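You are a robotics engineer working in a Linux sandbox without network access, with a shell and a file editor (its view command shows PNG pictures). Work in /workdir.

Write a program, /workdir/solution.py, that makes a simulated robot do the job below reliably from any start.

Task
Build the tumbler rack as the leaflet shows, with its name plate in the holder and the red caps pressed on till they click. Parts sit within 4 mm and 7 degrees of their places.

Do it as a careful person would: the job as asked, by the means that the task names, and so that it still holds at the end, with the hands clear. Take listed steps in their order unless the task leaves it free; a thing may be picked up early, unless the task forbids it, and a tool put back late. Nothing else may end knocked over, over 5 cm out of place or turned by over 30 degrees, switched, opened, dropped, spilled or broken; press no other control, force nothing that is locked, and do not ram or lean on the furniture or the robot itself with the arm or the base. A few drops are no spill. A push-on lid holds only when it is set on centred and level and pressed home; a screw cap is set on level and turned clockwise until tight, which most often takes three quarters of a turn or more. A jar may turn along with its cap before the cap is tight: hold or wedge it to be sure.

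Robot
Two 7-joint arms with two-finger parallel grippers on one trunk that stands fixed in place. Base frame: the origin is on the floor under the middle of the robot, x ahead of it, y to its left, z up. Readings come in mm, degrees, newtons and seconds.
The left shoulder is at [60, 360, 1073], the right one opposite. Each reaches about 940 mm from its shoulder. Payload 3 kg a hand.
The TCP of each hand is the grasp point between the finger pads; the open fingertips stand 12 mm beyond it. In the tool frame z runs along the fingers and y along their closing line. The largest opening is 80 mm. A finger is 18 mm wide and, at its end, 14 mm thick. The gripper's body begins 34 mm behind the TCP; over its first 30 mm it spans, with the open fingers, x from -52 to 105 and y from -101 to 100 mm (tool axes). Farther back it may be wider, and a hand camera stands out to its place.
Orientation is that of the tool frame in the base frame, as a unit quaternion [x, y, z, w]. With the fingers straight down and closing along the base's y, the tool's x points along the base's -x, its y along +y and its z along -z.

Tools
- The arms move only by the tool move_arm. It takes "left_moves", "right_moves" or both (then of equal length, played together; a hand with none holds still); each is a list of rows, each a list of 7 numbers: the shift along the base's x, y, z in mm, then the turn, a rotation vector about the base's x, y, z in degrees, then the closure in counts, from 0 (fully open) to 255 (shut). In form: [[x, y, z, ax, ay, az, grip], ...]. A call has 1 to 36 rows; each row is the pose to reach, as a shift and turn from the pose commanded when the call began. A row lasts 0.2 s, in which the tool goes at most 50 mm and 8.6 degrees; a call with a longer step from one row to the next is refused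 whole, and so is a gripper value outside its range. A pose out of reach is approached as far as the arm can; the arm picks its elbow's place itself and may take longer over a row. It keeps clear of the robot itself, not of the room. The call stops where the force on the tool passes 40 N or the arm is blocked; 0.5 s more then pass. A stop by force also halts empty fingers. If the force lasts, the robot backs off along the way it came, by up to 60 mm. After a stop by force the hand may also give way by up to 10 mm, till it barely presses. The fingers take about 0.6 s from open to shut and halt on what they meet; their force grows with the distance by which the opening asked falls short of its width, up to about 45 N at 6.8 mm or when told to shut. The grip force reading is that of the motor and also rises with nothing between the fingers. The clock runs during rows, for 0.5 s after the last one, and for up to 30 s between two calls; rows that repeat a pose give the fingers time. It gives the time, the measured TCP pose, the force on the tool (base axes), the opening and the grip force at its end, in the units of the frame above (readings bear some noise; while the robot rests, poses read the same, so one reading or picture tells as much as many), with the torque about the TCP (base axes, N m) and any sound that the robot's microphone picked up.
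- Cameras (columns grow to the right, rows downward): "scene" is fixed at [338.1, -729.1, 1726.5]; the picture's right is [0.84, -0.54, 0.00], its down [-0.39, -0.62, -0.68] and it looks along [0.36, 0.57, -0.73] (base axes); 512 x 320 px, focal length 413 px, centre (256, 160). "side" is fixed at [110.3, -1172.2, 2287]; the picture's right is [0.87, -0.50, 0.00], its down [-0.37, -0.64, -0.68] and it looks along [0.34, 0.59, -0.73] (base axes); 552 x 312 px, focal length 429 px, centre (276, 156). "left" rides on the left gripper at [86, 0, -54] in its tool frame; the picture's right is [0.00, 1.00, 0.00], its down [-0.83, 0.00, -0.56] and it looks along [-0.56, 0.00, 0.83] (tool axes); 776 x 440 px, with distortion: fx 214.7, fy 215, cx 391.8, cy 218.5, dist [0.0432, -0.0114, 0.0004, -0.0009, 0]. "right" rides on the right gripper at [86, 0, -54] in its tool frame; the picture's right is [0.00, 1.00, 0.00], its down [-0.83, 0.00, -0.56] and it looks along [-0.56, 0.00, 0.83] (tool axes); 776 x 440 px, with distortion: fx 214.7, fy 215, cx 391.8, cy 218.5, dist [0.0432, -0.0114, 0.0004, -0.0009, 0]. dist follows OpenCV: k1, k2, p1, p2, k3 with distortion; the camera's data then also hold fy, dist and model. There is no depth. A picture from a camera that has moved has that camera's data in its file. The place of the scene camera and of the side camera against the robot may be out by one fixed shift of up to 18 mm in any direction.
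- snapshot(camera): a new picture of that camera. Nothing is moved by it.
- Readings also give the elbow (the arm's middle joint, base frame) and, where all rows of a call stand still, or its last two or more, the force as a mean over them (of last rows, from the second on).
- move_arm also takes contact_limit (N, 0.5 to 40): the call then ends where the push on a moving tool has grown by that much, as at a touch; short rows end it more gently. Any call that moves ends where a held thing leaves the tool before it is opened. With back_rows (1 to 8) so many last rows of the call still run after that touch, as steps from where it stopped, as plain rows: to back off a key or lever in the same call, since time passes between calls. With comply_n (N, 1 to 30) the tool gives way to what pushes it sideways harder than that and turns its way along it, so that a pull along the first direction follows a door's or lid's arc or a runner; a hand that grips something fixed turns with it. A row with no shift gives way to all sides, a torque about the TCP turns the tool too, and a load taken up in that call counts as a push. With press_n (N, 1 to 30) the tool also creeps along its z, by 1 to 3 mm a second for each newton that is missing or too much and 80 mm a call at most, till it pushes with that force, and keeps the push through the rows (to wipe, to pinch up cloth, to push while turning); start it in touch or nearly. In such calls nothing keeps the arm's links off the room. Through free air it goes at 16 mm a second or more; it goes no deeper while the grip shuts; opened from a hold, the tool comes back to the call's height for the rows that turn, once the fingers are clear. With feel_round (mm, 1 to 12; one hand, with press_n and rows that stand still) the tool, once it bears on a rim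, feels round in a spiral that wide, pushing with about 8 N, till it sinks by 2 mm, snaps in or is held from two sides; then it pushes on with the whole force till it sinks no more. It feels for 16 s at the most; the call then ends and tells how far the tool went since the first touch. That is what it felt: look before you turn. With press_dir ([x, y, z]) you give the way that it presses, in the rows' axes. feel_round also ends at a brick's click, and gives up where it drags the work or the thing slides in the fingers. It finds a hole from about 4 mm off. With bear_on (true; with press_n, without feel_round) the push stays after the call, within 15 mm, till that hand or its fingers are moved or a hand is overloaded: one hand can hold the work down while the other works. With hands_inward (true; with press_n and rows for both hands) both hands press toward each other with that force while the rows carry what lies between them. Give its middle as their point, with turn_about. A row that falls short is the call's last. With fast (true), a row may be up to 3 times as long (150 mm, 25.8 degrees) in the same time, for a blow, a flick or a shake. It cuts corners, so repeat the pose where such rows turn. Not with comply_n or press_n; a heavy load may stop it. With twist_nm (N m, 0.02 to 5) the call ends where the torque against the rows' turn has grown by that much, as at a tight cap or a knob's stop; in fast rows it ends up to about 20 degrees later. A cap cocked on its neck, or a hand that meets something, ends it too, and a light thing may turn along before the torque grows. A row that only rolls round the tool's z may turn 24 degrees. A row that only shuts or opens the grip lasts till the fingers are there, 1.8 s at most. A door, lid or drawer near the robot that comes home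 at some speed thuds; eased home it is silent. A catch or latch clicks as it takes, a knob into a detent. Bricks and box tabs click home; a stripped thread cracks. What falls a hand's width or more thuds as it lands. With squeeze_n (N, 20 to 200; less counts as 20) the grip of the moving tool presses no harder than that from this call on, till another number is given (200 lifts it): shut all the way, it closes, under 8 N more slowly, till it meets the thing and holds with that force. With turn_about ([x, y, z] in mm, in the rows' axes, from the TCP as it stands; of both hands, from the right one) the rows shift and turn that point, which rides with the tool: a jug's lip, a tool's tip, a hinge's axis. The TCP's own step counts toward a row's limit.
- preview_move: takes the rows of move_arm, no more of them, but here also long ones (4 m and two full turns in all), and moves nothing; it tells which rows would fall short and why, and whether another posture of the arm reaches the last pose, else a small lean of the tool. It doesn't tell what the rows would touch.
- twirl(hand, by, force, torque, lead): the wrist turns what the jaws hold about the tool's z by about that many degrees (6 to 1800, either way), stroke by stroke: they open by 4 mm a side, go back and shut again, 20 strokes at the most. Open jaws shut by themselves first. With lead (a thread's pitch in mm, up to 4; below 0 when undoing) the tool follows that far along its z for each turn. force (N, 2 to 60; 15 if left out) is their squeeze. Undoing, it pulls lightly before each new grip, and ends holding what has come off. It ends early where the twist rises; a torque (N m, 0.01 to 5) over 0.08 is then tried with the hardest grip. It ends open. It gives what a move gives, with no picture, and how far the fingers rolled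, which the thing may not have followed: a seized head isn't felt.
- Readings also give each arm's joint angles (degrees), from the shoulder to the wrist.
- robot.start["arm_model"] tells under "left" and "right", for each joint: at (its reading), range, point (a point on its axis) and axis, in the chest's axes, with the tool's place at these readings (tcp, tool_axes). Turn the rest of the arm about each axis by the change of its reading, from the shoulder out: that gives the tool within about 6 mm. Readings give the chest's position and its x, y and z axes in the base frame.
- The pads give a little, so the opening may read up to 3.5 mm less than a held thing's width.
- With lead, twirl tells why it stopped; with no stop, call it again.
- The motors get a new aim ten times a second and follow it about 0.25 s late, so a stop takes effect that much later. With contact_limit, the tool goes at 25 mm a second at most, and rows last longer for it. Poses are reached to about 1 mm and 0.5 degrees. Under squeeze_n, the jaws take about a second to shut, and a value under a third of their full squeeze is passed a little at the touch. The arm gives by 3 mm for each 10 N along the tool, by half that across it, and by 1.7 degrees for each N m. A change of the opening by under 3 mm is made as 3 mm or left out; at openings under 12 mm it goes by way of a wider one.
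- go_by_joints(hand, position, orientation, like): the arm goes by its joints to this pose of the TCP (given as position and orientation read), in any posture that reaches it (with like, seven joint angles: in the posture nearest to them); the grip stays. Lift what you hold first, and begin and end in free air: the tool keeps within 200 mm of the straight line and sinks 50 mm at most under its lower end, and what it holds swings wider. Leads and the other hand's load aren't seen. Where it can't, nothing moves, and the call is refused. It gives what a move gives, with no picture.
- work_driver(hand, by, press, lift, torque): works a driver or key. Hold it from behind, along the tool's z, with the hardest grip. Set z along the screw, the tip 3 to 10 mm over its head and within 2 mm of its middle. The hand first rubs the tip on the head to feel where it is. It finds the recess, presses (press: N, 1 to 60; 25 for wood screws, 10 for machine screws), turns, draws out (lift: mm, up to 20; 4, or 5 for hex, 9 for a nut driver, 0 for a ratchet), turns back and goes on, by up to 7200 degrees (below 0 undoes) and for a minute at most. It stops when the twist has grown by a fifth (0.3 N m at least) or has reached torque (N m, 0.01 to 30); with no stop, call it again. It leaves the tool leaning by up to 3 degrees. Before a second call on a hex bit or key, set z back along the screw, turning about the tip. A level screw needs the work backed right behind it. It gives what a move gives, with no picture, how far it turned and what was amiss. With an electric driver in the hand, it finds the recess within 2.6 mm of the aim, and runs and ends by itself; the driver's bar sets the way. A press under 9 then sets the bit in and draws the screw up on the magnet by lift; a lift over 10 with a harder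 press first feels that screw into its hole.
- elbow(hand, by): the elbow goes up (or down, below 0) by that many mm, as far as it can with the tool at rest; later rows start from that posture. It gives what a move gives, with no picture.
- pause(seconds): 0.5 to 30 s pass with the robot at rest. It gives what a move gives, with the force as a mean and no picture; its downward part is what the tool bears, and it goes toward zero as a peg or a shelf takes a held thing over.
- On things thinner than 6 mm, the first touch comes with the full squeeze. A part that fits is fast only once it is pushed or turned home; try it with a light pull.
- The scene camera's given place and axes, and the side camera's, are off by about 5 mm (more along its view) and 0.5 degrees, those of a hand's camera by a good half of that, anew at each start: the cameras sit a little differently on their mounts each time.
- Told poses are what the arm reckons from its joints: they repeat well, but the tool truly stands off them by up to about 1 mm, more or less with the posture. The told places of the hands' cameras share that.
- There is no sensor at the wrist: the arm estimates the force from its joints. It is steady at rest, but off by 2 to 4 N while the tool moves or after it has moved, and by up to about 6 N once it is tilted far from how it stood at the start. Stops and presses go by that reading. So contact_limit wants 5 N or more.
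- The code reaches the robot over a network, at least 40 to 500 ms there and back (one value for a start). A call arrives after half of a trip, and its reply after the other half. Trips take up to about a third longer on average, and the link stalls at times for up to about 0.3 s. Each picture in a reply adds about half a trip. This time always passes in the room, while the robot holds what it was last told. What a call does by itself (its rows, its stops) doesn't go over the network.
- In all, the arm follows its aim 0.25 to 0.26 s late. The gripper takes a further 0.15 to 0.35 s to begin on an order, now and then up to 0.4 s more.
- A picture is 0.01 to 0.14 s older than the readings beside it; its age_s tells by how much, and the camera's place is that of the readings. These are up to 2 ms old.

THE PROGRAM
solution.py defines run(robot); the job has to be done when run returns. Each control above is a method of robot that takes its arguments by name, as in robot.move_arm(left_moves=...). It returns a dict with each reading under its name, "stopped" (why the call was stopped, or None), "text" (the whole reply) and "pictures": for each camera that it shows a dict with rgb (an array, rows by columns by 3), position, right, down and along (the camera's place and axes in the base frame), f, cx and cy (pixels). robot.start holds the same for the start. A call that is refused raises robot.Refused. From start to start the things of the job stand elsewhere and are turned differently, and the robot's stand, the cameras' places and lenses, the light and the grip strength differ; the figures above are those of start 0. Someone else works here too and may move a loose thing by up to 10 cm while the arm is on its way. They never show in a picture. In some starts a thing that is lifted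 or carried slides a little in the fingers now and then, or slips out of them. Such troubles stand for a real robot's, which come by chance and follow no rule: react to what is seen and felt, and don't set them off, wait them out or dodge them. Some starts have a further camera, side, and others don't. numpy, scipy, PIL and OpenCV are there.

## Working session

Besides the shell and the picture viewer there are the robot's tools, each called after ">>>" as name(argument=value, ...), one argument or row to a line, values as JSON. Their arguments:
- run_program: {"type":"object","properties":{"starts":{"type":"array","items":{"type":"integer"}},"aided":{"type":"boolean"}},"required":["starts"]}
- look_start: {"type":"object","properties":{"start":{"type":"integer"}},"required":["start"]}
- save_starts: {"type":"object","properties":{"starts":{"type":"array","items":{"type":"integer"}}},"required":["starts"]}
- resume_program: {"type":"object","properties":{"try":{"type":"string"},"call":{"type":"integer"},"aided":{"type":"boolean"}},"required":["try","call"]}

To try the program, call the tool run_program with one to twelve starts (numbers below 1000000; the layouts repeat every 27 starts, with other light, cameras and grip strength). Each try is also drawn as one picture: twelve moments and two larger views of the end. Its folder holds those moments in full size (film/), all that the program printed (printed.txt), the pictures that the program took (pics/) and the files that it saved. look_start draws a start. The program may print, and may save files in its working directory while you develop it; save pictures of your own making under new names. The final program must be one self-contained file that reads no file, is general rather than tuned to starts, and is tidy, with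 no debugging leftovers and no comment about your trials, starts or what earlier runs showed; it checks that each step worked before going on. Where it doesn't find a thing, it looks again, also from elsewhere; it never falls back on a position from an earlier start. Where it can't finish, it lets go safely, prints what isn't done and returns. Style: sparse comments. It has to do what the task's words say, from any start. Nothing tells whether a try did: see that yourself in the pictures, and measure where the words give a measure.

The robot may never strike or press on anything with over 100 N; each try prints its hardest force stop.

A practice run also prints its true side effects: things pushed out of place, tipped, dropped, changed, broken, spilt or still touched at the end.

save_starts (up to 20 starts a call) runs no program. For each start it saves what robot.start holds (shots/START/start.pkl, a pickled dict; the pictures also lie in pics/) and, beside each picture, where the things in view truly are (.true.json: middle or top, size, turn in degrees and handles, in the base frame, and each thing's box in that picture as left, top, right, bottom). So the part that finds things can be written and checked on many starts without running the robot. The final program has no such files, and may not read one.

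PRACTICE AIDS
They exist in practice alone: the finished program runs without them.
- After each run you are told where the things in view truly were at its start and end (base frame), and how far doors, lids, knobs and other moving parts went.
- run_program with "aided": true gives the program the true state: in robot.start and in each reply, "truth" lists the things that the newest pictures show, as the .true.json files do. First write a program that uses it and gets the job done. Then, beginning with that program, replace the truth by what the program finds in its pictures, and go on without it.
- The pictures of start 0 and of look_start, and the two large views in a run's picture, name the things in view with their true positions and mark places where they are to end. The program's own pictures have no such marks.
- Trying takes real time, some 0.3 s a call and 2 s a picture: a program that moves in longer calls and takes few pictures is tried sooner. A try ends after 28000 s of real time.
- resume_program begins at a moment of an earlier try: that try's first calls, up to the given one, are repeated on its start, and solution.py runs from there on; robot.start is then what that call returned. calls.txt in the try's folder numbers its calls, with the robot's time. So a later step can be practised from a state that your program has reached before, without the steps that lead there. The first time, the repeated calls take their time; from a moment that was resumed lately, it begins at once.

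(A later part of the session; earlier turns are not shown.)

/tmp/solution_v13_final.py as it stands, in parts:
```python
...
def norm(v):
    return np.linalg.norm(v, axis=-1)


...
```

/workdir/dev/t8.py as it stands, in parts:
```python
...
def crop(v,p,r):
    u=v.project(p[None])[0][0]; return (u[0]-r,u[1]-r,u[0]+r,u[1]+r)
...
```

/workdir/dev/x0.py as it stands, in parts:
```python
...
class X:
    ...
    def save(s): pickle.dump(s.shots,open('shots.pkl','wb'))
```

View /tmp/ends042.png

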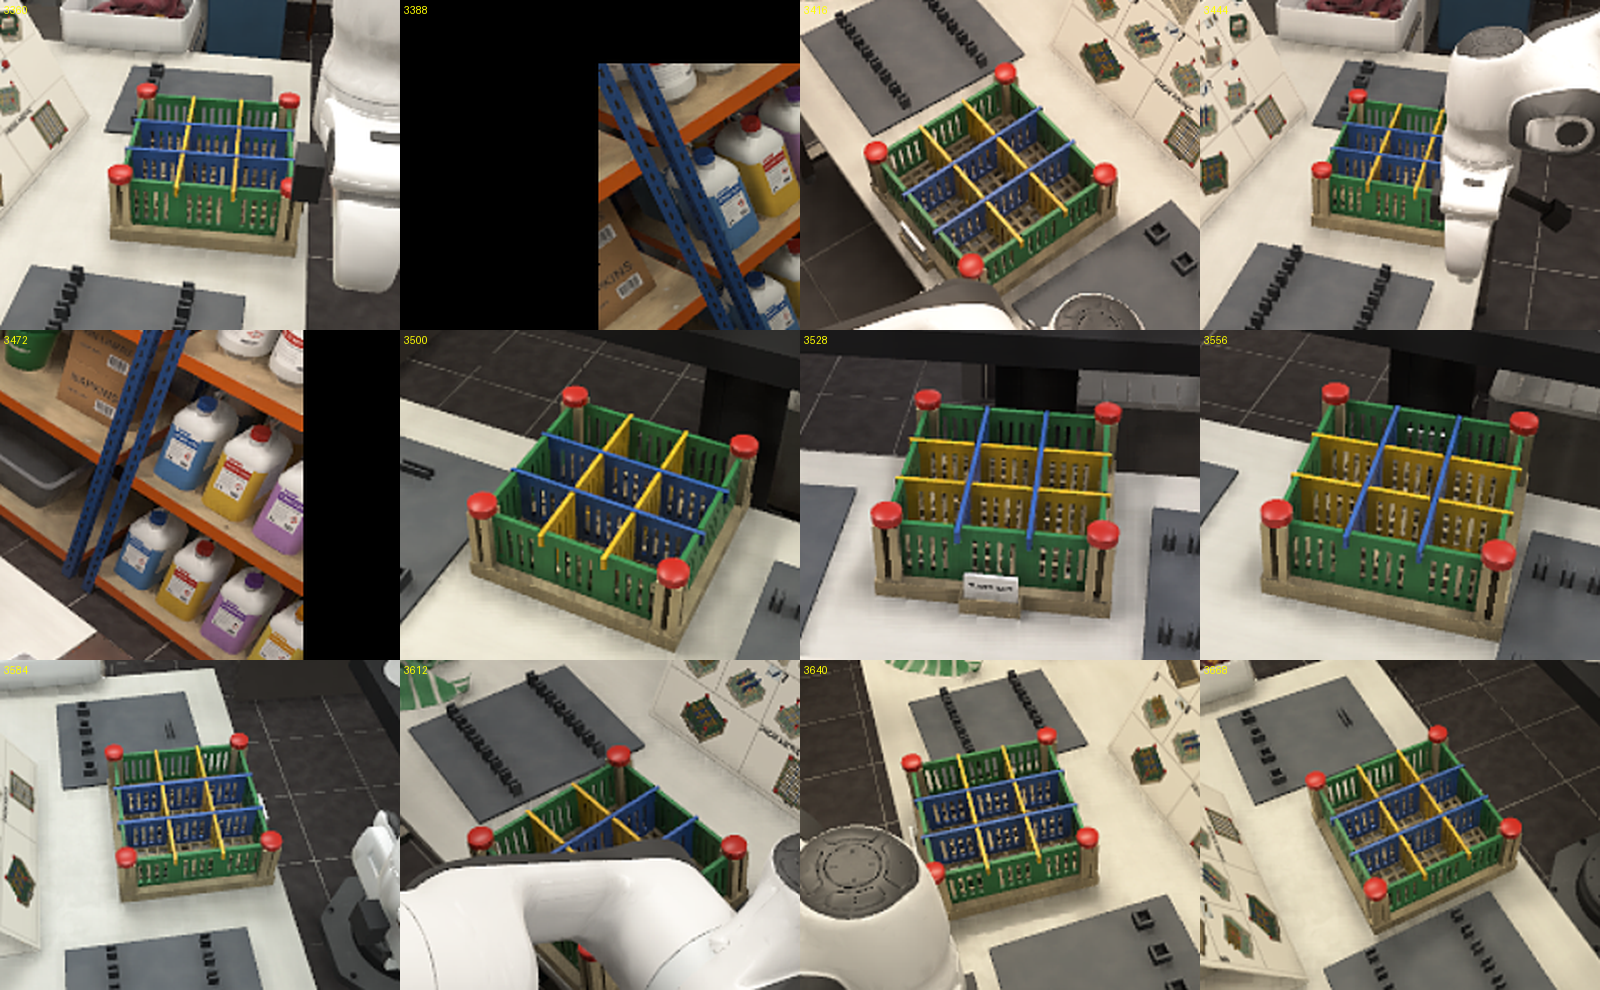

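```bash
cd /workdir && python3 - <<'E'
import glob
from PIL import Image, ImageDraw
W=Image.new('RGB',(3*620,3*352))
for r,s in enumerate((3388,3444,3472)):
    fs=sorted(glob.glob(f'runs/042_start{s}/pics/*.png')+glob.glob(f'runs/042_start{s}/pics/*.jpg'))
    hand=[f for f in fs if 'left' in f or 'right' in f][-2:]
    sc=sorted(glob.glob(f'runs/042_start{s}/film/11_*'))
    for c,f in enumerate(hand+sc):
        im=Image.open(f).convert('RGB').resize((620,352))
        ImageDraw.Draw(im).text((4,4),f[5:],fill=(255,255,0))
        W.paste(im,(c*620,r*352))
W.save('/tmp/ends042b.png')
E
cat runs/042_start3360/printed.txt | head; python3 - <<'E'
import numpy as np
T={
3360:((692,47,-87),[(823,-64,93),(587,-77,-87),(810,172,-87),(574,158,93)],[(691,166,3),(581,40,-87),(705,-71,3),(817,55,-86)],[(659,45,-87),(738,50,-87)],[(701,8,4),(696,87,4)],(556,39,-87)),
3388:((678,6,90),[(553,125,-1),(789,123,-89),(788,-113,179),(551,-111,180)],[(552,7,-91),(672,124,-1),(669,-112,-1),(789,6,-90)],[(710,6,-91),(632,6,-91)],[(671,-33,-1),(671,45,-1)],(813,5,-91)),
3416:((694,3,-87),[(815,127,-177),(589,-120,3),(825,-109,-177),(579,116,92)],[(583,-3,-87),(698,121,2),(819,8,-87),(708,-115,3)],[(663,1,-88),(741,5,-87)],[(703,-36,2),(700,42,3)],(560,-3,-88)),
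3444:((696,3,-90),[(822,120,-90),(586,122,90),(820,-116,180),(584,-115,-90)],[(585,3,-91),(704,121,0),(701,-116,0),(821,3,-90)],[(742,2,-90),(663,2,-90)],[(702,-37,0),(703,41,0)],(561,3,-90)),
3472:((691,9,-86),[(588,-117,-86),(808,134,3),(573,119,93),(824,-101,-87)],[(580,2,-86),(690,127,4),(817,17,-86),(706,-109,4)],[(737,11,-86),(659,6,-86)],[(701,-30,4),(696,48,4)],(557,0,-87)),
3500:((674,5,0),[(794,129,-90),(558,131,-91),(556,-105,180),(792,-107,90)],[(673,-106,-1),(793,11,-91),(677,130,-1),(557,14,-91)],[(674,-27,-1),(675,52,-1)],[(714,12,-91),(635,13,-91)],(674,-130,180)),
3528:((686,-1,89),[(559,-116,180),(563,120,89),(800,115,-1),(794,-122,88)],[(561,2,-91),(682,117,-1),(676,-119,-1),(797,-3,-91)],[(719,-2,-91),(640,-1,-91)],[(679,-41,-1),(680,38,-1)],(821,-3,-92)),
3556:((670,133,-85),[(569,7,95),(804,26,5),(785,261,-175),(550,242,-86)],[(559,125,-85),(668,251,5),(687,16,5),(794,143,-85)],[(716,136,-85),(638,130,-85)],[(680,95,4),(674,173,4)],(535,122,-85)),
3584:((686,43,-90),[(575,161,-90),(811,-75,-90),(575,-74,0),(811,161,-90)],[(575,44,-90),(694,162,0),(693,-74,0),(811,44,-90)],[(732,43,-90),(654,43,-90)],[(693,4,0),(693,82,0)],(551,45,-90)),
3612:((686,3,90),[(561,-115,179),(796,-116,-90),(797,120,90),(561,121,-90)],[(797,3,-90),(680,121,0),(679,-115,0),(561,3,-90)],[(718,3,-90),(639,3,-90)],[(679,-36,0),(678,43,0)],(821,3,-91)),
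3640:((694,-6,-93),[(812,-130,-93),(825,106,-93),(577,-118,-2),(589,118,177)],[(707,112,-3),(695,-124,-3),(818,-13,-93),(583,1,-93)],[(740,-8,-93),(662,-4,-93)],[(698,-46,-3),(703,33,-3)],(558,0,-93)),
3668:((695,-49,-90),[(585,-168,-89),(583,69,-90),(821,-166,-180),(819,70,180)],[(820,-47,-90),(702,-166,0),(702,70,0),(584,-49,-90)],[(662,-49,-90),(741,-48,-90)],[(702,-88,1),(701,-10,0)],(559,-50,-90))}
for s,(f,P,Wl,L,U,N) in T.items():
    a=np.radians(f[2]);R=np.array([[np.cos(a),np.sin(a)],[-np.sin(a),np.cos(a)]])
    loc=lambda p:R@(np.array(p[:2])-f[:2])-[0,7]
    e=[];an=[]
    for ps,pl in ((P,[(x,y) for x in(-118,118) for y in(-118,118)]),(Wl,[(0,118),(0,-118),(118,0),(-118,0)]),(L,[(0,39.3),(0,-39.3)]),(U,[(39.3,0),(-39.3,0)]),([N],[(0,-142)])):
        for p in ps:
            e.append(min(np.linalg.norm(loc(p)-q) for q in pl)); an.append(abs((p[2]-f[2]+45)%90-45))
    print(s,round(max(e),1),max(an))
E
```

```text
The rack is built.
3360 2.0 1
3388 2.2 1
3416 3.2 1
3444 2.2 1
3472 1.5 1
3500 3.0 1
3528 1.4 1
3556 1.7 1
3584 2.0 0
3612 1.4 1
3640 1.6 1
3668 2.0 1
```

View /tmp/ends042b.png

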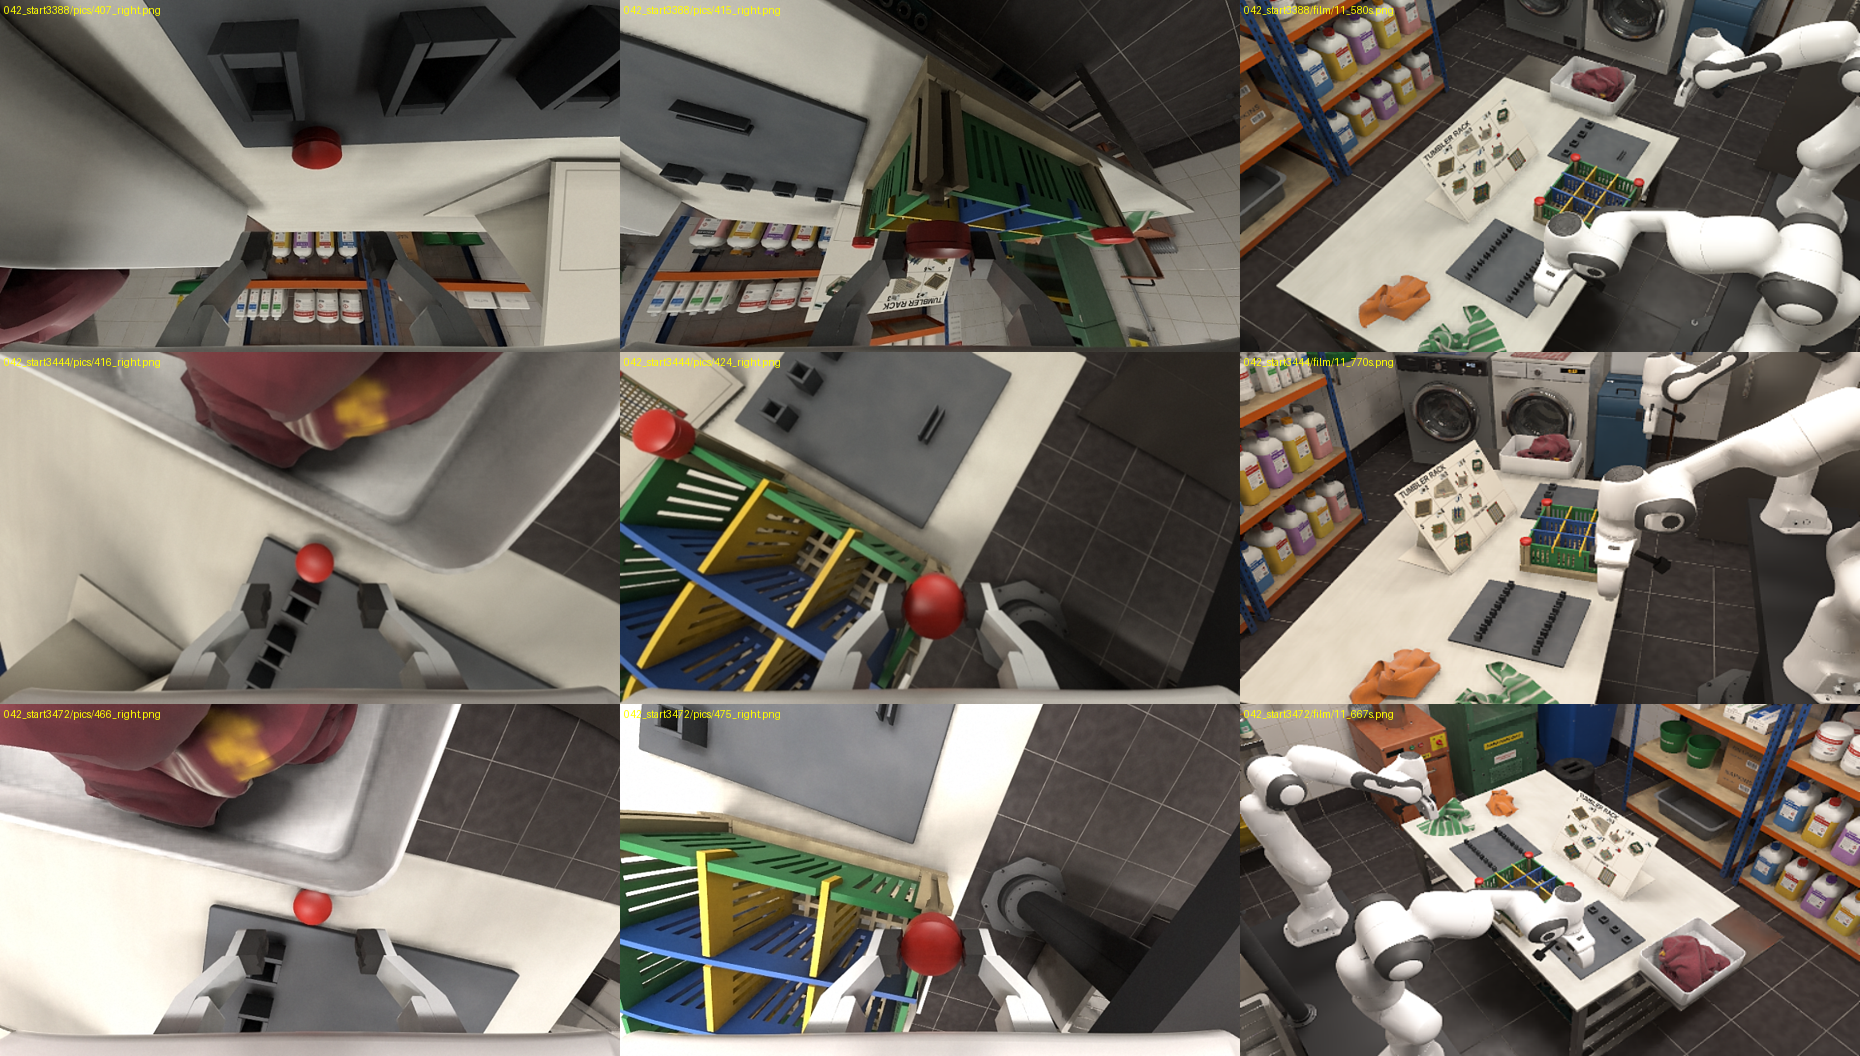

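```bash
cd /workdir && ls runs/042_start3444/pics | tail -8; grep -n -i "click" solution.py; python3 - <<'E'
import glob
from PIL import Image
f=[f for f in sorted(glob.glob('/workdir/runs/042_start3444/pics/*.png')) if 'scene' in f][-1]
a=Image.open(f).convert('RGB').resize((1024,640),Image.LANCZOS)
b=Image.open('/workdir/runs/042_start3444/film.png').convert('RGB').crop((640,600,1280,1000))
W=Image.new('RGB',(1664,640));W.paste(a,(0,0));W.paste(b,(1024,0));W.save('/tmp/e3444.png');print(f)
E
```

```text
397_right.json
397_right.png
405_right.json
405_right.png
416_right.json
416_right.png
424_right.json
424_right.png
925:        self.clicked = False
953:        self.clicked |= bool(re.search("heard:.*(snap|click)", self.reading["text"]))
2104:        arms.clicked = False
2109:            if self.height_over(hand, target) - seat.depth <= -2 and not arms.clicked:
2112:        if seat.shape is CAP and arms.clicked:
/workdir/runs/042_start3444/pics/000_scene.png
```

View /tmp/e3444.png

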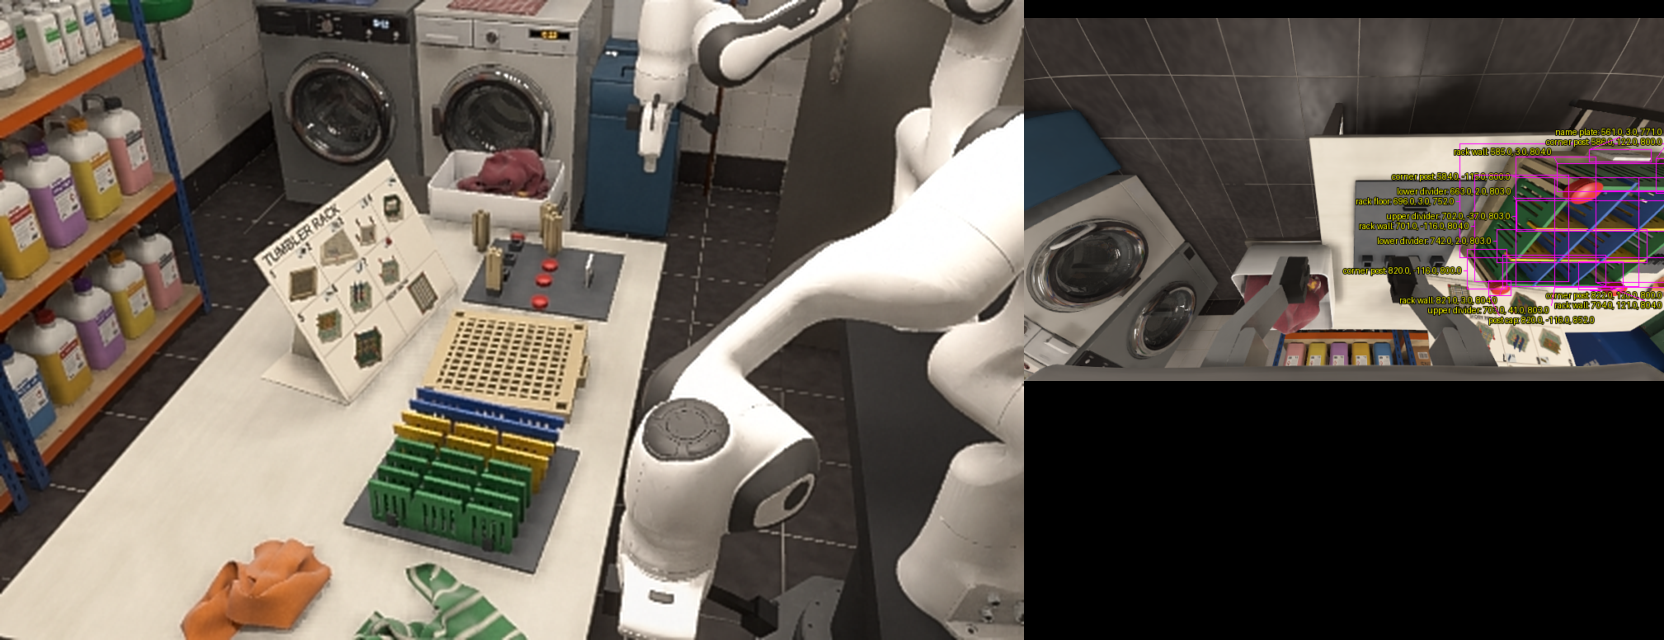

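>>> run_program(
  starts=[3696,3724,3752,3780,3808,3836,3864,3892,3920,3948,3976,4004],
)

```text
start 3696: the program ran to its end; ended at 693 s after 383 calls; force stops 0; side effects: none; picture: runs/043_start3696/film.png
truly, at the start (base frame, mm): rack floor middle [775.0, 25.0, 752.0], turned -90.0 degrees; corner post middle [824.0, -163.0, 801.0], turned 60.0 degrees; corner post middle [923.0, -384.0, 801.0], turned -100.0 degrees; corner post middle [914.0, -442.0, 793.0], turned 57.0 degrees; corner post middle [865.0, -378.0, 803.0], turned -90.0 degrees; rack wall middle [787.0, 447.0, 788.0], turned -5.0 degrees; rack wall middle [784.0, 416.0, 788.0], turned -5.0 degrees; rack wall middle [782.0, 385.0, 788.0], turned -5.0 degrees; rack wall middle [780.0, 354.0, 788.0], turned -5.0 degrees; lower divider middle [777.0, 323.0, 787.0], turned -5.0 degrees; upper divider middle [772.0, 262.0, 787.0], turned -5.0 degrees; lower divider middle [775.0, 293.0, 787.0], turned -5.0 degrees; upper divider middle [770.0, 231.0, 787.0], turned -5.0 degrees; name plate middle [685.0, -285.0, 773.0], turned -90.0 degrees; post cap middle [783.0, -226.0, 755.0], turned 73.0 degrees; post cap middle [921.0, -304.0, 755.0], turned 41.0 degrees
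truly, at the end (base frame, mm): rack floor middle [689.0, 1.0, 752.0], turned -89.0 degrees; corner post middle [816.0, -115.0, 800.0], turned 0.0 degrees; corner post middle [575.0, 116.0, 800.0], turned -88.0 degrees; corner post middle [581.0, -120.0, 800.0], turned 90.0 degrees; corner post middle [812.0, 121.0, 800.0], turned -89.0 degrees; rack wall middle [578.0, -2.0, 804.0], turned -89.0 degrees; rack wall middle [694.0, 119.0, 804.0], turned 1.0 degrees; rack wall middle [698.0, -118.0, 804.0], turned 1.0 degrees; rack wall middle [814.0, 4.0, 804.0], turned -89.0 degrees; lower divider middle [657.0, -1.0, 803.0], turned -89.0 degrees; upper divider middle [697.0, -39.0, 803.0], turned 1.0 degrees; lower divider middle [735.0, 1.0, 803.0], turned -89.0 degrees; upper divider middle [695.0, 39.0, 803.0], turned 1.0 degrees; name plate middle [554.0, -3.0, 771.0], turned -89.0 degrees; post cap middle [816.0, -115.0, 852.0], turned 71.0 degrees; post cap middle [581.0, -120.0, 852.0], turned 56.0 degrees
The rack is built.

start 3724: the program ran to its end; ended at 745 s after 399 calls; force stops 0; side effects: none; picture: runs/043_start3724/film.png
truly, at the start (base frame, mm): rack floor middle [773.0, -34.0, 752.0], turned -98.0 degrees; corner post middle [865.0, -242.0, 803.0], turned -90.0 degrees; corner post middle [918.0, -379.0, 801.0], turned 156.0 degrees; corner post middle [865.0, -366.0, 803.0], turned -90.0 degrees; corner post middle [773.0, -299.0, 801.0], turned 42.0 degrees; rack wall middle [794.0, 409.0, 788.0], turned -4.0 degrees; rack wall middle [792.0, 378.0, 788.0], turned -4.0 degrees; rack wall middle [790.0, 348.0, 788.0], turned -4.0 degrees; rack wall middle [787.0, 317.0, 788.0], turned -4.0 degrees;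 lower divider middle [785.0, 286.0, 787.0], turned -4.0 degrees; upper divider middle [781.0, 224.0, 787.0], turned -4.0 degrees; lower divider middle [783.0, 255.0, 787.0], turned -4.0 degrees; upper divider middle [778.0, 193.0, 787.0], turned -4.0 degrees; name plate middle [685.0, -335.0, 773.0], turned -90.0 degrees; post cap middle [775.0, -242.0, 755.0], turned -90.0 degrees; post cap middle [914.0, -487.0, 747.0], turned -74.0 degrees
truly, at the end (base frame, mm): rack floor middle [697.0, -3.0, 752.0], turned -94.0 degrees; corner post middle [594.0, 122.0, 800.0], turned -94.0 degrees; corner post middle [579.0, -113.0, 800.0], turned 176.0 degrees; corner post middle [814.0, -129.0, 800.0], turned -96.0 degrees; corner post middle [830.0, 107.0, 800.0], turned 86.0 degrees; rack wall middle [823.0, -10.0, 804.0], turned -94.0 degrees; rack wall middle [588.0, 5.0, 804.0], turned -94.0 degrees; rack wall middle [697.0, -120.0, 804.0], turned -4.0 degrees; rack wall middle [713.0, 115.0, 804.0], turned -4.0 degrees; lower divider middle [745.0, -5.0, 803.0], turned -94.0 degrees; upper divider middle [703.0, -41.0, 803.0], turned -4.0 degrees; lower divider middle [666.0, 0.0, 803.0], turned -94.0 degrees; upper divider middle [709.0, 37.0, 803.0], turned -4.0 degrees; name plate middle [562.0, 5.0, 771.0], turned -94.0 degrees; post cap middle [814.0, -129.0, 851.0], turned -98.0 degrees; post cap middle [579.0, -113.0, 852.0], turned -78.0 degrees
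Setback: the post cap is no longer where it was.
The rack is built.

start 3752: the program ran to its end; ended at 604 s after 384 calls; force stops 0; side effects: none; picture: runs/043_start3752/film.png
truly, at the start (base frame, mm): rack floor middle [775.0, 25.0, 752.0], turned -90.0 degrees; corner post middle [865.0, -192.0, 803.0], turned -90.0 degrees; corner post middle [958.0, -359.0, 793.0], turned -76.0 degrees; corner post middle [865.0, -316.0, 803.0], turned -90.0 degrees; corner post middle [803.0, -322.0, 801.0], turned 126.0 degrees; rack wall middle [781.0, 449.0, 788.0], turned -4.0 degrees; rack wall middle [779.0, 418.0, 788.0], turned -4.0 degrees; rack wall middle [777.0, 388.0, 788.0], turned -4.0 degrees; rack wall middle [775.0, 357.0, 788.0], turned -4.0 degrees; lower divider middle [773.0, 326.0, 787.0], turned -4.0 degrees; upper divider middle [769.0, 264.0, 787.0], turned -4.0 degrees; lower divider middle [771.0, 295.0, 787.0], turned -4.0 degrees; upper divider middle [767.0, 233.0, 787.0], turned -4.0 degrees; name plate middle [685.0, -285.0, 773.0], turned -90.0 degrees; post cap middle [800.0, -169.0, 755.0], turned -72.0 degrees; post cap middle [775.0, -254.0, 755.0], turned -90.0 degrees
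truly, at the end (base frame, mm): rack floor middle [694.0, 2.0, 752.0], turned -90.0 degrees; corner post middle [582.0, 119.0, 800.0], turned -89.0 degrees; corner post middle [584.0, -117.0, 800.0], turned 0.0 degrees; corner post middle [821.0, -115.0, 800.0], turned -90.0 degrees; corner post middle [818.0, 121.0, 800.0], turned 91.0 degrees; rack wall middle [701.0, 120.0, 804.0], turned 0.0 degrees; rack wall middle [583.0, 0.0, 804.0], turned -89.0 degrees; rack wall middle [820.0, 3.0, 804.0], turned -90.0 degrees; rack wall middle [703.0, -117.0, 804.0], turned 0.0 degrees; lower divider middle [662.0, 1.0, 803.0], turned -89.0 degrees; upper divider middle [702.0, -38.0, 803.0], turned 1.0 degrees; lower divider middle [741.0, 2.0, 803.0], turned -90.0 degrees; upper divider middle [701.0, 40.0, 803.0], turned 1.0 degrees; name plate middle [559.0, 1.0, 771.0], turned -90.0 degrees; post cap middle [584.0, -117.0, 852.0], turned -76.0 degrees; post cap middle [821.0, -115.0, 852.0], turned -94.0 degrees
The rack is built.

start 3780: the program ran to its end; ended at 634 s after 405 calls; force stops 0; side effects: none; picture: runs/043_start3780/film.png
truly, at the start (base frame, mm): rack floor middle [771.0, 38.0, 752.0], turned -89.0 degrees; corner post middle [865.0, -192.0, 803.0], turned -90.0 degrees; corner post middle [939.0, -353.0, 793.0], turned 128.0 degrees; corner post middle [811.0, -307.0, 801.0], turned 106.0 degrees; corner post middle [874.0, -446.0, 791.0], turned 1.0 degrees; rack wall middle [791.0, 448.0, 788.0], turned -4.0 degrees; rack wall middle [789.0, 417.0, 788.0], turned -4.0 degrees; rack wall middle [787.0, 386.0, 788.0], turned -4.0 degrees; rack wall middle [785.0, 355.0, 788.0], turned -4.0 degrees; lower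 divider middle [783.0, 324.0, 787.0], turned -4.0 degrees; upper divider middle [780.0, 263.0, 787.0], turned -4.0 degrees; lower divider middle [782.0, 294.0, 787.0], turned -4.0 degrees; upper divider middle [778.0, 232.0, 787.0], turned -4.0 degrees; name plate middle [685.0, -285.0, 773.0], turned -90.0 degrees; post cap middle [775.0, -192.0, 755.0], turned -90.0 degrees; post cap middle [775.0, -254.0, 755.0], turned -90.0 degrees
truly, at the end (base frame, mm): rack floor middle [690.0, 4.0, 752.0], turned -87.0 degrees; corner post middle [822.0, -107.0, 800.0], turned -87.0 degrees; corner post middle [572.0, 115.0, 800.0], turned -177.0 degrees; corner post middle [808.0, 129.0, 800.0], turned 94.0 degrees; corner post middle [586.0, -120.0, 800.0], turned -89.0 degrees; rack wall middle [579.0, -3.0, 804.0], turned -87.0 degrees; rack wall middle [691.0, 122.0, 804.0], turned 3.0 degrees; rack wall middle [815.0, 10.0, 804.0], turned -87.0 degrees; rack wall middle [704.0, -114.0, 804.0], turned 3.0 degrees; lower divider middle [658.0, 2.0, 803.0], turned -87.0 degrees; upper divider middle [699.0, -36.0, 803.0], turned 3.0 degrees; lower divider middle [736.0, 5.0, 803.0], turned -87.0 degrees; upper divider middle [695.0, 43.0, 803.0], turned 3.0 degrees; name plate middle [555.0, -4.0, 771.0], turned -87.0 degrees; post cap middle [572.0, 115.0, 852.0], turned -90.0 degrees; post cap middle [822.0, -107.0, 852.0], turned -92.0 degrees
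The rack is built.

start 3808: the program ran to its end; ended at 700 s after 374 calls; force stops 0; side effects: none; picture: runs/043_start3808/film.png
truly, at the start (base frame, mm): rack floor middle [777.0, 3.0, 752.0], turned -91.0 degrees; corner post middle [813.0, -328.0, 801.0], turned 75.0 degrees; corner post middle [791.0, -441.0, 793.0], turned -58.0 degrees; corner post middle [904.0, -313.0, 801.0], turned -91.0 degrees; corner post middle [810.0, -247.0, 801.0], turned -83.0 degrees; rack wall middle [775.0, 443.0, 788.0], turned 0.0 degrees; rack wall middle [775.0, 412.0, 788.0], turned 0.0 degrees; rack wall middle [775.0, 381.0, 788.0], turned 0.0 degrees; rack wall middle [775.0, 350.0, 788.0], turned 0.0 degrees; lower divider middle [775.0, 319.0, 787.0], turned 0.0 degrees; upper divider middle [775.0, 257.0, 787.0], turned 0.0 degrees; lower divider middle [775.0, 288.0, 787.0], turned 0.0 degrees; upper divider middle [775.0, 226.0, 787.0], turned 0.0 degrees; name plate middle [685.0, -285.0, 773.0], turned -90.0 degrees; post cap middle [829.0, -185.0, 755.0], turned -63.0 degrees; post cap middle [920.0, -391.0, 755.0], turned -43.0 degrees
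truly, at the end (base frame, mm): rack floor middle [688.0, 0.0, 752.0], turned -89.0 degrees; corner post middle [814.0, -116.0, 800.0], turned 92.0 degrees; corner post middle [575.0, 117.0, 800.0], turned -90.0 degrees; corner post middle [578.0, -119.0, 800.0], turned -89.0 degrees; corner post middle [811.0, 120.0, 800.0], turned -88.0 degrees; rack wall middle [576.0, -1.0, 804.0], turned -89.0 degrees; rack wall middle [693.0, 119.0, 804.0], turned 1.0 degrees; rack wall middle [696.0, -118.0, 804.0], turned 1.0 degrees; rack wall middle [812.0, 2.0, 804.0], turned -89.0 degrees; lower divider middle [655.0, 0.0, 803.0], turned -89.0 degrees; upper divider middle [695.0, -39.0, 803.0], turned 1.0 degrees; lower divider middle [733.0, 1.0, 803.0], turned -89.0 degrees; upper divider middle [694.0, 40.0, 803.0], turned 1.0 degrees; name plate middle [552.0, -2.0, 771.0], turned -90.0 degrees; post cap middle [814.0, -116.0, 852.0], turned -60.0 degrees; post cap middle [578.0, -119.0, 852.0], turned -40.0 degrees
The rack is built.

start 3836: the program ran to its end; ended at 717 s after 356 calls; force stops 0; side effects: none; picture: runs/043_start3836/film.png
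truly, at the start (base frame, mm): rack floor middle [776.0, 39.0, 752.0], turned -92.0 degrees; corner post middle [865.0, -192.0, 803.0], turned -90.0 degrees; corner post middle [943.0, -341.0, 793.0], turned 19.0 degrees; corner post middle [936.0, -420.0, 793.0], turned -22.0 degrees; corner post middle [790.0, -445.0, 793.0], turned -80.0 degrees; rack wall middle [793.0, 451.0, 788.0], turned -5.0 degrees; rack wall middle [790.0, 420.0, 788.0], turned -5.0 degrees; rack wall middle [787.0, 389.0, 788.0], turned -5.0 degrees; rack wall middle [785.0, 358.0, 788.0], turned -5.0 degrees; lower divider middle [782.0, 327.0, 787.0], turned -5.0 degrees; upper divider middle [777.0, 265.0, 787.0], turned -5.0 degrees; lower divider middle [779.0, 296.0, 787.0], turned -5.0 degrees; upper divider middle [774.0, 234.0, 787.0], turned -5.0 degrees; name plate middle [685.0, -285.0, 773.0], turned -90.0 degrees; post cap middle [762.0, -194.0, 755.0], turned 39.0 degrees; post cap middle [830.0, -289.0, 755.0], turned 33.0 degrees
truly, at the end (base frame, mm): rack floor middle [690.0, 2.0, 752.0], turned -89.0 degrees; corner post middle [813.0, 122.0, 800.0], turned -89.0 degrees; corner post middle [577.0, 118.0, 800.0], turned 90.0 degrees; corner post middle [580.0, -118.0, 800.0], turned 91.0 degrees; corner post middle [817.0, -114.0, 800.0], turned -89.0 degrees; rack wall middle [815.0, 4.0, 804.0], turned -89.0 degrees; rack wall middle [579.0, 0.0, 804.0], turned -89.0 degrees; rack wall middle [695.0, 120.0, 804.0], turned 1.0 degrees; rack wall middle [699.0, -116.0, 804.0], turned 1.0 degrees; lower divider middle [657.0, 1.0, 803.0], turned -89.0 degrees; upper divider middle [698.0, -37.0, 803.0], turned 1.0 degrees; lower divider middle [736.0, 3.0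, 803.0], turned -89.0 degrees; upper divider middle [724.0, 139.0, 779.0], turned 1.0 degrees; name plate middle [555.0, 0.0, 771.0], turned -89.0 degrees; post cap middle [762.0, -194.0, 755.0], turned 39.0 degrees; post cap middle [830.0, -289.0, 755.0], turned 33.0 degrees
Setback: the rack wall slipped out.
Setback: the upper divider slipped out.
Setback: no way is found to bring the next upper divider to its place.
Setback: no way is found to bring the next upper divider to its place.
Setback: no way is found to bring the next upper divider to its place.
Setback: no way is found to bring the next upper divider to its place.
Setback: no way is found to bring the next upper divider to its place.
Setback: no way is found to bring the next upper divider to its place.
Giving up: too many tries have failed.
Not fitted: 1 x upper divider, 4 x post cap

start 3864: the program ran to its end; ended at 706 s after 393 calls; force stops 0; side effects: none; picture: runs/043_start3864/film.png
truly, at the start (base frame, mm): rack floor middle [775.0, 25.0, 752.0], turned -90.0 degrees; corner post middle [865.0, -192.0, 803.0], turned -90.0 degrees; corner post middle [943.0, -305.0, 793.0], turned -52.0 degrees; corner post middle [770.0, -314.0, 801.0], turned -63.0 degrees; corner post middle [920.0, -398.0, 801.0], turned 148.0 degrees; rack wall middle [768.0, 451.0, 788.0], turned 0.0 degrees; rack wall middle [768.0, 420.0, 788.0], turned 0.0 degrees; rack wall middle [768.0, 389.0, 788.0], turned 0.0 degrees; rack wall middle [768.0, 358.0, 788.0], turned 0.0 degrees; lower divider middle [768.0, 327.0, 787.0], turned 0.0 degrees; upper divider middle [768.0, 265.0, 787.0], turned 0.0 degrees; lower divider middle [768.0, 296.0, 787.0], turned 0.0 degrees; upper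 divider middle [768.0, 234.0, 787.0], turned 0.0 degrees; name plate middle [685.0, -285.0, 773.0], turned -90.0 degrees; post cap middle [804.0, -194.0, 755.0], turned -4.0 degrees; post cap middle [824.0, -265.0, 755.0], turned -98.0 degrees
truly, at the end (base frame, mm): rack floor middle [687.0, -1.0, 752.0], turned -89.0 degrees; corner post middle [810.0, 121.0, 800.0], turned -89.0 degrees; corner post middle [580.0, -121.0, 800.0], turned 2.0 degrees; corner post middle [815.0, -115.0, 800.0], turned -89.0 degrees; corner post middle [573.0, 114.0, 800.0], turned -180.0 degrees; rack wall middle [576.0, -4.0, 804.0], turned -88.0 degrees; rack wall middle [692.0, 118.0, 804.0], turned 1.0 degrees; rack wall middle [812.0, 3.0, 804.0], turned -89.0 degrees; rack wall middle [698.0, -118.0, 804.0], turned 1.0 degrees; lower divider middle [734.0, 1.0, 803.0], turned -89.0 degrees; upper divider middle [696.0, -39.0, 803.0], turned 2.0 degrees; lower divider middle [655.0, -2.0, 803.0], turned -89.0 degrees; upper divider middle [694.0, 38.0, 803.0], turned 2.0 degrees; name plate middle [552.0, -4.0, 771.0], turned -89.0 degrees; post cap middle [580.0, -121.0, 852.0], turned -9.0 degrees; post cap middle [573.0, 114.0, 852.0], turned -95.0 degrees
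The rack is built.

start 3892: the program ran to its end; ended at 668 s after 416 calls; force stops 0; side effects: none; picture: runs/043_start3892/film.png
truly, at the start (base frame, mm): rack floor middle [774.0, 77.0, 752.0], turned -87.0 degrees; corner post middle [842.0, -173.0, 801.0], turned -155.0 degrees; corner post middle [882.0, -391.0, 793.0], turned 93.0 degrees; corner post middle [785.0, -171.0, 801.0], turned -25.0 degrees; corner post middle [842.0, -331.0, 801.0], turned -3.0 degrees; rack wall middle [775.0, 494.0, 788.0], turned 0.0 degrees; rack wall middle [775.0, 463.0, 788.0], turned 0.0 degrees; rack wall middle [775.0, 432.0, 788.0], turned 0.0 degrees; rack wall middle [775.0, 401.0, 788.0], turned 0.0 degrees; lower divider middle [775.0, 370.0, 787.0], turned 0.0 degrees; upper divider middle [775.0, 308.0, 787.0], turned 0.0 degrees; lower divider middle [775.0, 339.0, 787.0], turned 0.0 degrees; upper divider middle [775.0, 277.0, 787.0], turned 0.0 degrees; name plate middle [700.0, -225.0, 773.0], turned -90.0 degrees; post cap middle [819.0, -111.0, 755.0], turned -59.0 degrees; post cap middle [929.0, -297.0, 755.0], turned 167.0 degrees
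truly, at the end (base frame, mm): rack floor middle [694.0, 55.0, 752.0], turned -90.0 degrees; corner post middle [584.0, 174.0, 800.0], turned -90.0 degrees; corner post middle [582.0, -62.0, 800.0], turned 90.0 degrees; corner post middle [820.0, 172.0, 800.0], turned 0.0 degrees; corner post middle [818.0, -64.0, 800.0], turned 0.0 degrees; rack wall middle [582.0, 55.0, 804.0], turned -90.0 degrees; rack wall middle [702.0, 173.0, 804.0], turned -1.0 degrees; rack wall middle [700.0, -64.0, 804.0], turned -1.0 degrees; rack wall middle [819.0, 54.0, 804.0], turned -91.0 degrees; lower divider middle [661.0, 54.0, 803.0], turned -91.0 degrees; upper divider middle [700.0, 14.0, 803.0], turned 0.0 degrees; lower divider middle [740.0, 54.0, 803.0], turned -91.0 degrees; upper divider middle [701.0, 94.0, 803.0], turned -1.0 degrees; name plate middle [558.0, 56.0, 771.0], turned -90.0 degrees; post cap middle [582.0, -62.0, 852.0], turned -58.0 degrees; post cap middle [820.0, 172.0, 852.0], turned 164.0 degrees
Setback: no way is found to bring the next post cap to its place.
The rack is built.

start 3920: the program ran to its end; ended at 748 s after 399 calls; force stops 0; side effects: none; picture: runs/043_start3920/film.png
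truly, at the start (base frame, mm): rack floor middle [775.0, -25.0, 752.0], turned -90.0 degrees; corner post middle [826.0, -220.0, 801.0], turned -4.0 degrees; corner post middle [816.0, -479.0, 793.0], turned -59.0 degrees; corner post middle [955.0, -463.0, 793.0], turned 86.0 degrees; corner post middle [773.0, -426.0, 801.0], turned -92.0 degrees; rack wall middle [779.0, 402.0, 788.0], turned 1.0 degrees; rack wall middle [779.0, 371.0, 788.0], turned 1.0 degrees; rack wall middle [780.0, 340.0, 788.0], turned 1.0 degrees; rack wall middle [781.0, 309.0, 788.0], turned 1.0 degrees; lower divider middle [781.0, 278.0, 787.0], turned 1.0 degrees; upper divider middle [782.0, 216.0, 787.0], turned 1.0 degrees; lower divider middle [782.0, 247.0, 787.0], turned 1.0 degrees; upper divider middle [783.0, 185.0, 787.0], turned 1.0 degrees; name plate middle [685.0, -335.0, 773.0], turned -90.0 degrees; post cap middle [824.0, -281.0, 755.0], turned 85.0 degrees; post cap middle [774.0, -369.0, 755.0], turned 159.0 degrees
truly, at the end (base frame, mm): rack floor middle [690.0, 2.0, 752.0], turned -88.0 degrees; corner post middle [819.0, -111.0, 800.0], turned 2.0 degrees; corner post middle [576.0, 117.0, 800.0], turned -88.0 degrees; corner post middle [583.0, -119.0, 800.0], turned -178.0 degrees; corner post middle [811.0, 125.0, 800.0], turned -88.0 degrees; rack wall middle [580.0, -1.0, 804.0], turned -88.0 degrees; rack wall middle [694.0, 121.0, 804.0], turned 2.0 degrees; rack wall middle [702.0, -115.0, 804.0], turned 2.0 degrees; rack wall middle [815.0, 7.0, 804.0], turned -88.0 degrees; lower divider middle [737.0, 4.0, 803.0], turned -88.0 degrees; upper divider middle [699.0, -36.0, 803.0], turned 2.0 degrees; lower divider middle [658.0, 1.0, 803.0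], turned -88.0 degrees; upper divider middle [696.0, 42.0, 803.0], turned 2.0 degrees; name plate middle [555.0, -3.0, 771.0], turned -88.0 degrees; post cap middle [819.0, -111.0, 852.0], turned 95.0 degrees; post cap middle [811.0, 125.0, 852.0], turned -150.0 degrees
Setback: the corner post slipped out.
The rack is built.

start 3948: the program ran to its end; ended at 698 s after 415 calls; force stops 0; side effects: none; picture: runs/043_start3948/film.png
truly, at the start (base frame, mm): rack floor middle [775.0, -23.0, 752.0], turned -90.0 degrees; corner post middle [938.0, -360.0, 793.0], turned -175.0 degrees; corner post middle [762.0, -296.0, 801.0], turned 136.0 degrees; corner post middle [768.0, -380.0, 801.0], turned -115.0 degrees; corner post middle [947.0, -477.0, 793.0], turned 33.0 degrees; rack wall middle [775.0, 394.0, 788.0], turned 0.0 degrees; rack wall middle [775.0, 363.0, 788.0], turned 0.0 degrees; rack wall middle [775.0, 332.0, 788.0], turned 0.0 degrees; rack wall middle [775.0, 301.0, 788.0], turned 0.0 degrees; lower divider middle [775.0, 270.0, 787.0], turned 0.0 degrees; upper divider middle [775.0, 208.0, 787.0], turned 0.0 degrees; lower divider middle [775.0, 239.0, 787.0], turned 0.0 degrees; upper divider middle [775.0, 177.0, 787.0], turned 0.0 degrees; name plate middle [685.0, -335.0, 773.0], turned -90.0 degrees; post cap middle [796.0, -225.0, 755.0], turned -159.0 degrees; post cap middle [814.0, -454.0, 755.0], turned 50.0 degrees
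truly, at the end (base frame, mm): rack floor middle [694.0, 1.0, 752.0], turned -88.0 degrees; corner post middle [579.0, 114.0, 800.0], turned -178.0 degrees; corner post middle [823.0, -113.0, 800.0], turned 92.0 degrees; corner post middle [814.0, 124.0, 800.0], turned -178.0 degrees; corner post middle [588.0, -122.0, 800.0], turned 92.0 degrees; rack wall middle [583.0, -4.0, 804.0], turned -88.0 degrees; rack wall middle [697.0, 120.0, 804.0], turned 2.0 degrees; rack wall middle [819.0, 7.0, 804.0], turned -88.0 degrees; rack wall middle [705.0, -117.0, 804.0], turned 2.0 degrees; lower divider middle [741.0, 3.0, 803.0], turned -88.0 degrees; upper divider middle [703.0, -39.0, 803.0], turned 2.0 degrees; lower divider middle [662.0, -1.0, 803.0], turned -88.0 degrees; upper divider middle [700.0, 41.0, 803.0], turned 2.0 degrees; name plate middle [559.0, -4.0, 771.0], turned -88.0 degrees; post cap middle [814.0, 124.0, 852.0], turned 143.0 degrees; post cap middle [823.0, -113.0, 852.0], turned 69.0 degrees
The rack is built.

start 3976: the program ran to its end; ended at 772 s after 375 calls; force stops 0; side effects: none; picture: runs/043_start3976/film.png
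truly, at the start (base frame, mm): rack floor middle [775.0, 25.0, 752.0], turned -90.0 degrees; corner post middle [859.0, -189.0, 803.0], turned -89.0 degrees; corner post middle [960.0, -307.0, 793.0], turned 101.0 degrees; corner post middle [826.0, -356.0, 801.0], turned 104.0 degrees; corner post middle [905.0, -393.0, 801.0], turned 162.0 degrees; rack wall middle [777.0, 457.0, 788.0], turned -3.0 degrees; rack wall middle [775.0, 426.0, 788.0], turned -3.0 degrees; rack wall middle [774.0, 395.0, 788.0], turned -3.0 degrees; rack wall middle [772.0, 364.0, 788.0], turned -3.0 degrees; lower divider middle [771.0, 333.0, 787.0], turned -3.0 degrees; upper divider middle [768.0, 271.0, 787.0], turned -3.0 degrees; lower divider middle [769.0, 302.0, 787.0], turned -3.0 degrees; upper divider middle [766.0, 240.0, 787.0], turned -3.0 degrees; name plate middle [681.0, -285.0, 773.0], turned -89.0 degrees; post cap middle [803.0, -162.0, 755.0], turned 147.0 degrees; post cap middle [770.0, -252.0, 755.0], turned -89.0 degrees
truly, at the end (base frame, mm): rack floor middle [690.0, 2.0, 752.0], turned -89.0 degrees; corner post middle [817.0, -114.0, 800.0], turned -88.0 degrees; corner post middle [581.0, -118.0, 800.0], turned -178.0 degrees; corner post middle [813.0, 122.0, 800.0], turned 91.0 degrees; corner post middle [577.0, 118.0, 800.0], turned -179.0 degrees; rack wall middle [815.0, 3.0, 804.0], turned -89.0 degrees; rack wall middle [699.0, -117.0, 804.0], turned 1.0 degrees; rack wall middle [578.0, 0.0, 804.0], turned -89.0 degrees; rack wall middle [695.0, 120.0, 804.0], turned 1.0 degrees; lower divider middle [735.0, 2.0, 803.0], turned -89.0 degrees; upper divider middle [697.0, -38.0, 803.0], turned 1.0 degrees; lower divider middle [657.0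, 1.0, 803.0], turned -89.0 degrees; upper divider middle [695.0, 41.0, 803.0], turned 1.0 degrees; name plate middle [554.0, -1.0, 771.0], turned -89.0 degrees; post cap middle [581.0, -118.0, 852.0], turned 140.0 degrees; post cap middle [577.0, 118.0, 852.0], turned -86.0 degrees
The rack is built.

start 4004: the program ran to its end; ended at 645 s after 395 calls; force stops 0; side effects: none; picture: runs/043_start4004/film.png
truly, at the start (base frame, mm): rack floor middle [775.0, -41.0, 752.0], turned -86.0 degrees; corner post middle [865.0, -242.0, 803.0], turned -90.0 degrees; corner post middle [907.0, -494.0, 793.0], turned 97.0 degrees; corner post middle [820.0, -421.0, 801.0], turned -89.0 degrees; corner post middle [784.0, -482.0, 793.0], turned -115.0 degrees; rack wall middle [765.0, 409.0, 788.0], turned 0.0 degrees; rack wall middle [765.0, 378.0, 788.0], turned 0.0 degrees; rack wall middle [765.0, 347.0, 788.0], turned 0.0 degrees; rack wall middle [765.0, 316.0, 788.0], turned 0.0 degrees; lower divider middle [765.0, 285.0, 787.0], turned 0.0 degrees; upper divider middle [764.0, 223.0, 787.0], turned 0.0 degrees; lower divider middle [764.0, 254.0, 787.0], turned 0.0 degrees; upper divider middle [764.0, 192.0, 787.0], turned 0.0 degrees; name plate middle [685.0, -335.0, 773.0], turned -90.0 degrees; post cap middle [775.0, -242.0, 755.0], turned -90.0 degrees; post cap middle [775.0, -304.0, 755.0], turned -90.0 degrees
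truly, at the end (base frame, mm): rack floor middle [693.0, -3.0, 752.0], turned -94.0 degrees; corner post middle [825.0, 107.0, 800.0], turned -94.0 degrees; corner post middle [575.0, -114.0, 800.0], turned -93.0 degrees; corner post middle [810.0, -128.0, 800.0], turned -94.0 degrees; corner post middle [589.0, 121.0, 800.0], turned -93.0 degrees; rack wall middle [818.0, -10.0, 804.0], turned -93.0 degrees; rack wall middle [582.0, 4.0, 804.0], turned -94.0 degrees; rack wall middle [693.0, -121.0, 804.0], turned -4.0 degrees; rack wall middle [708.0, 115.0, 804.0], turned -4.0 degrees; lower divider middle [661.0, -1.0, 803.0], turned -93.0 degrees; upper divider middle [699.0, -43.0, 803.0], turned -3.0 degrees; lower divider middle [740.0, -6.0, 803.0], turned -93.0 degrees; upper divider middle [703.0, 36.0, 803.0], turned -3.0 degrees; name plate middle [558.0, 5.0, 771.0], turned -93.0 degrees; post cap middle [810.0, -128.0, 851.0], turned -88.0 degrees; post cap middle [825.0, 107.0, 852.0], turned -167.0 degrees
The rack is built.
```

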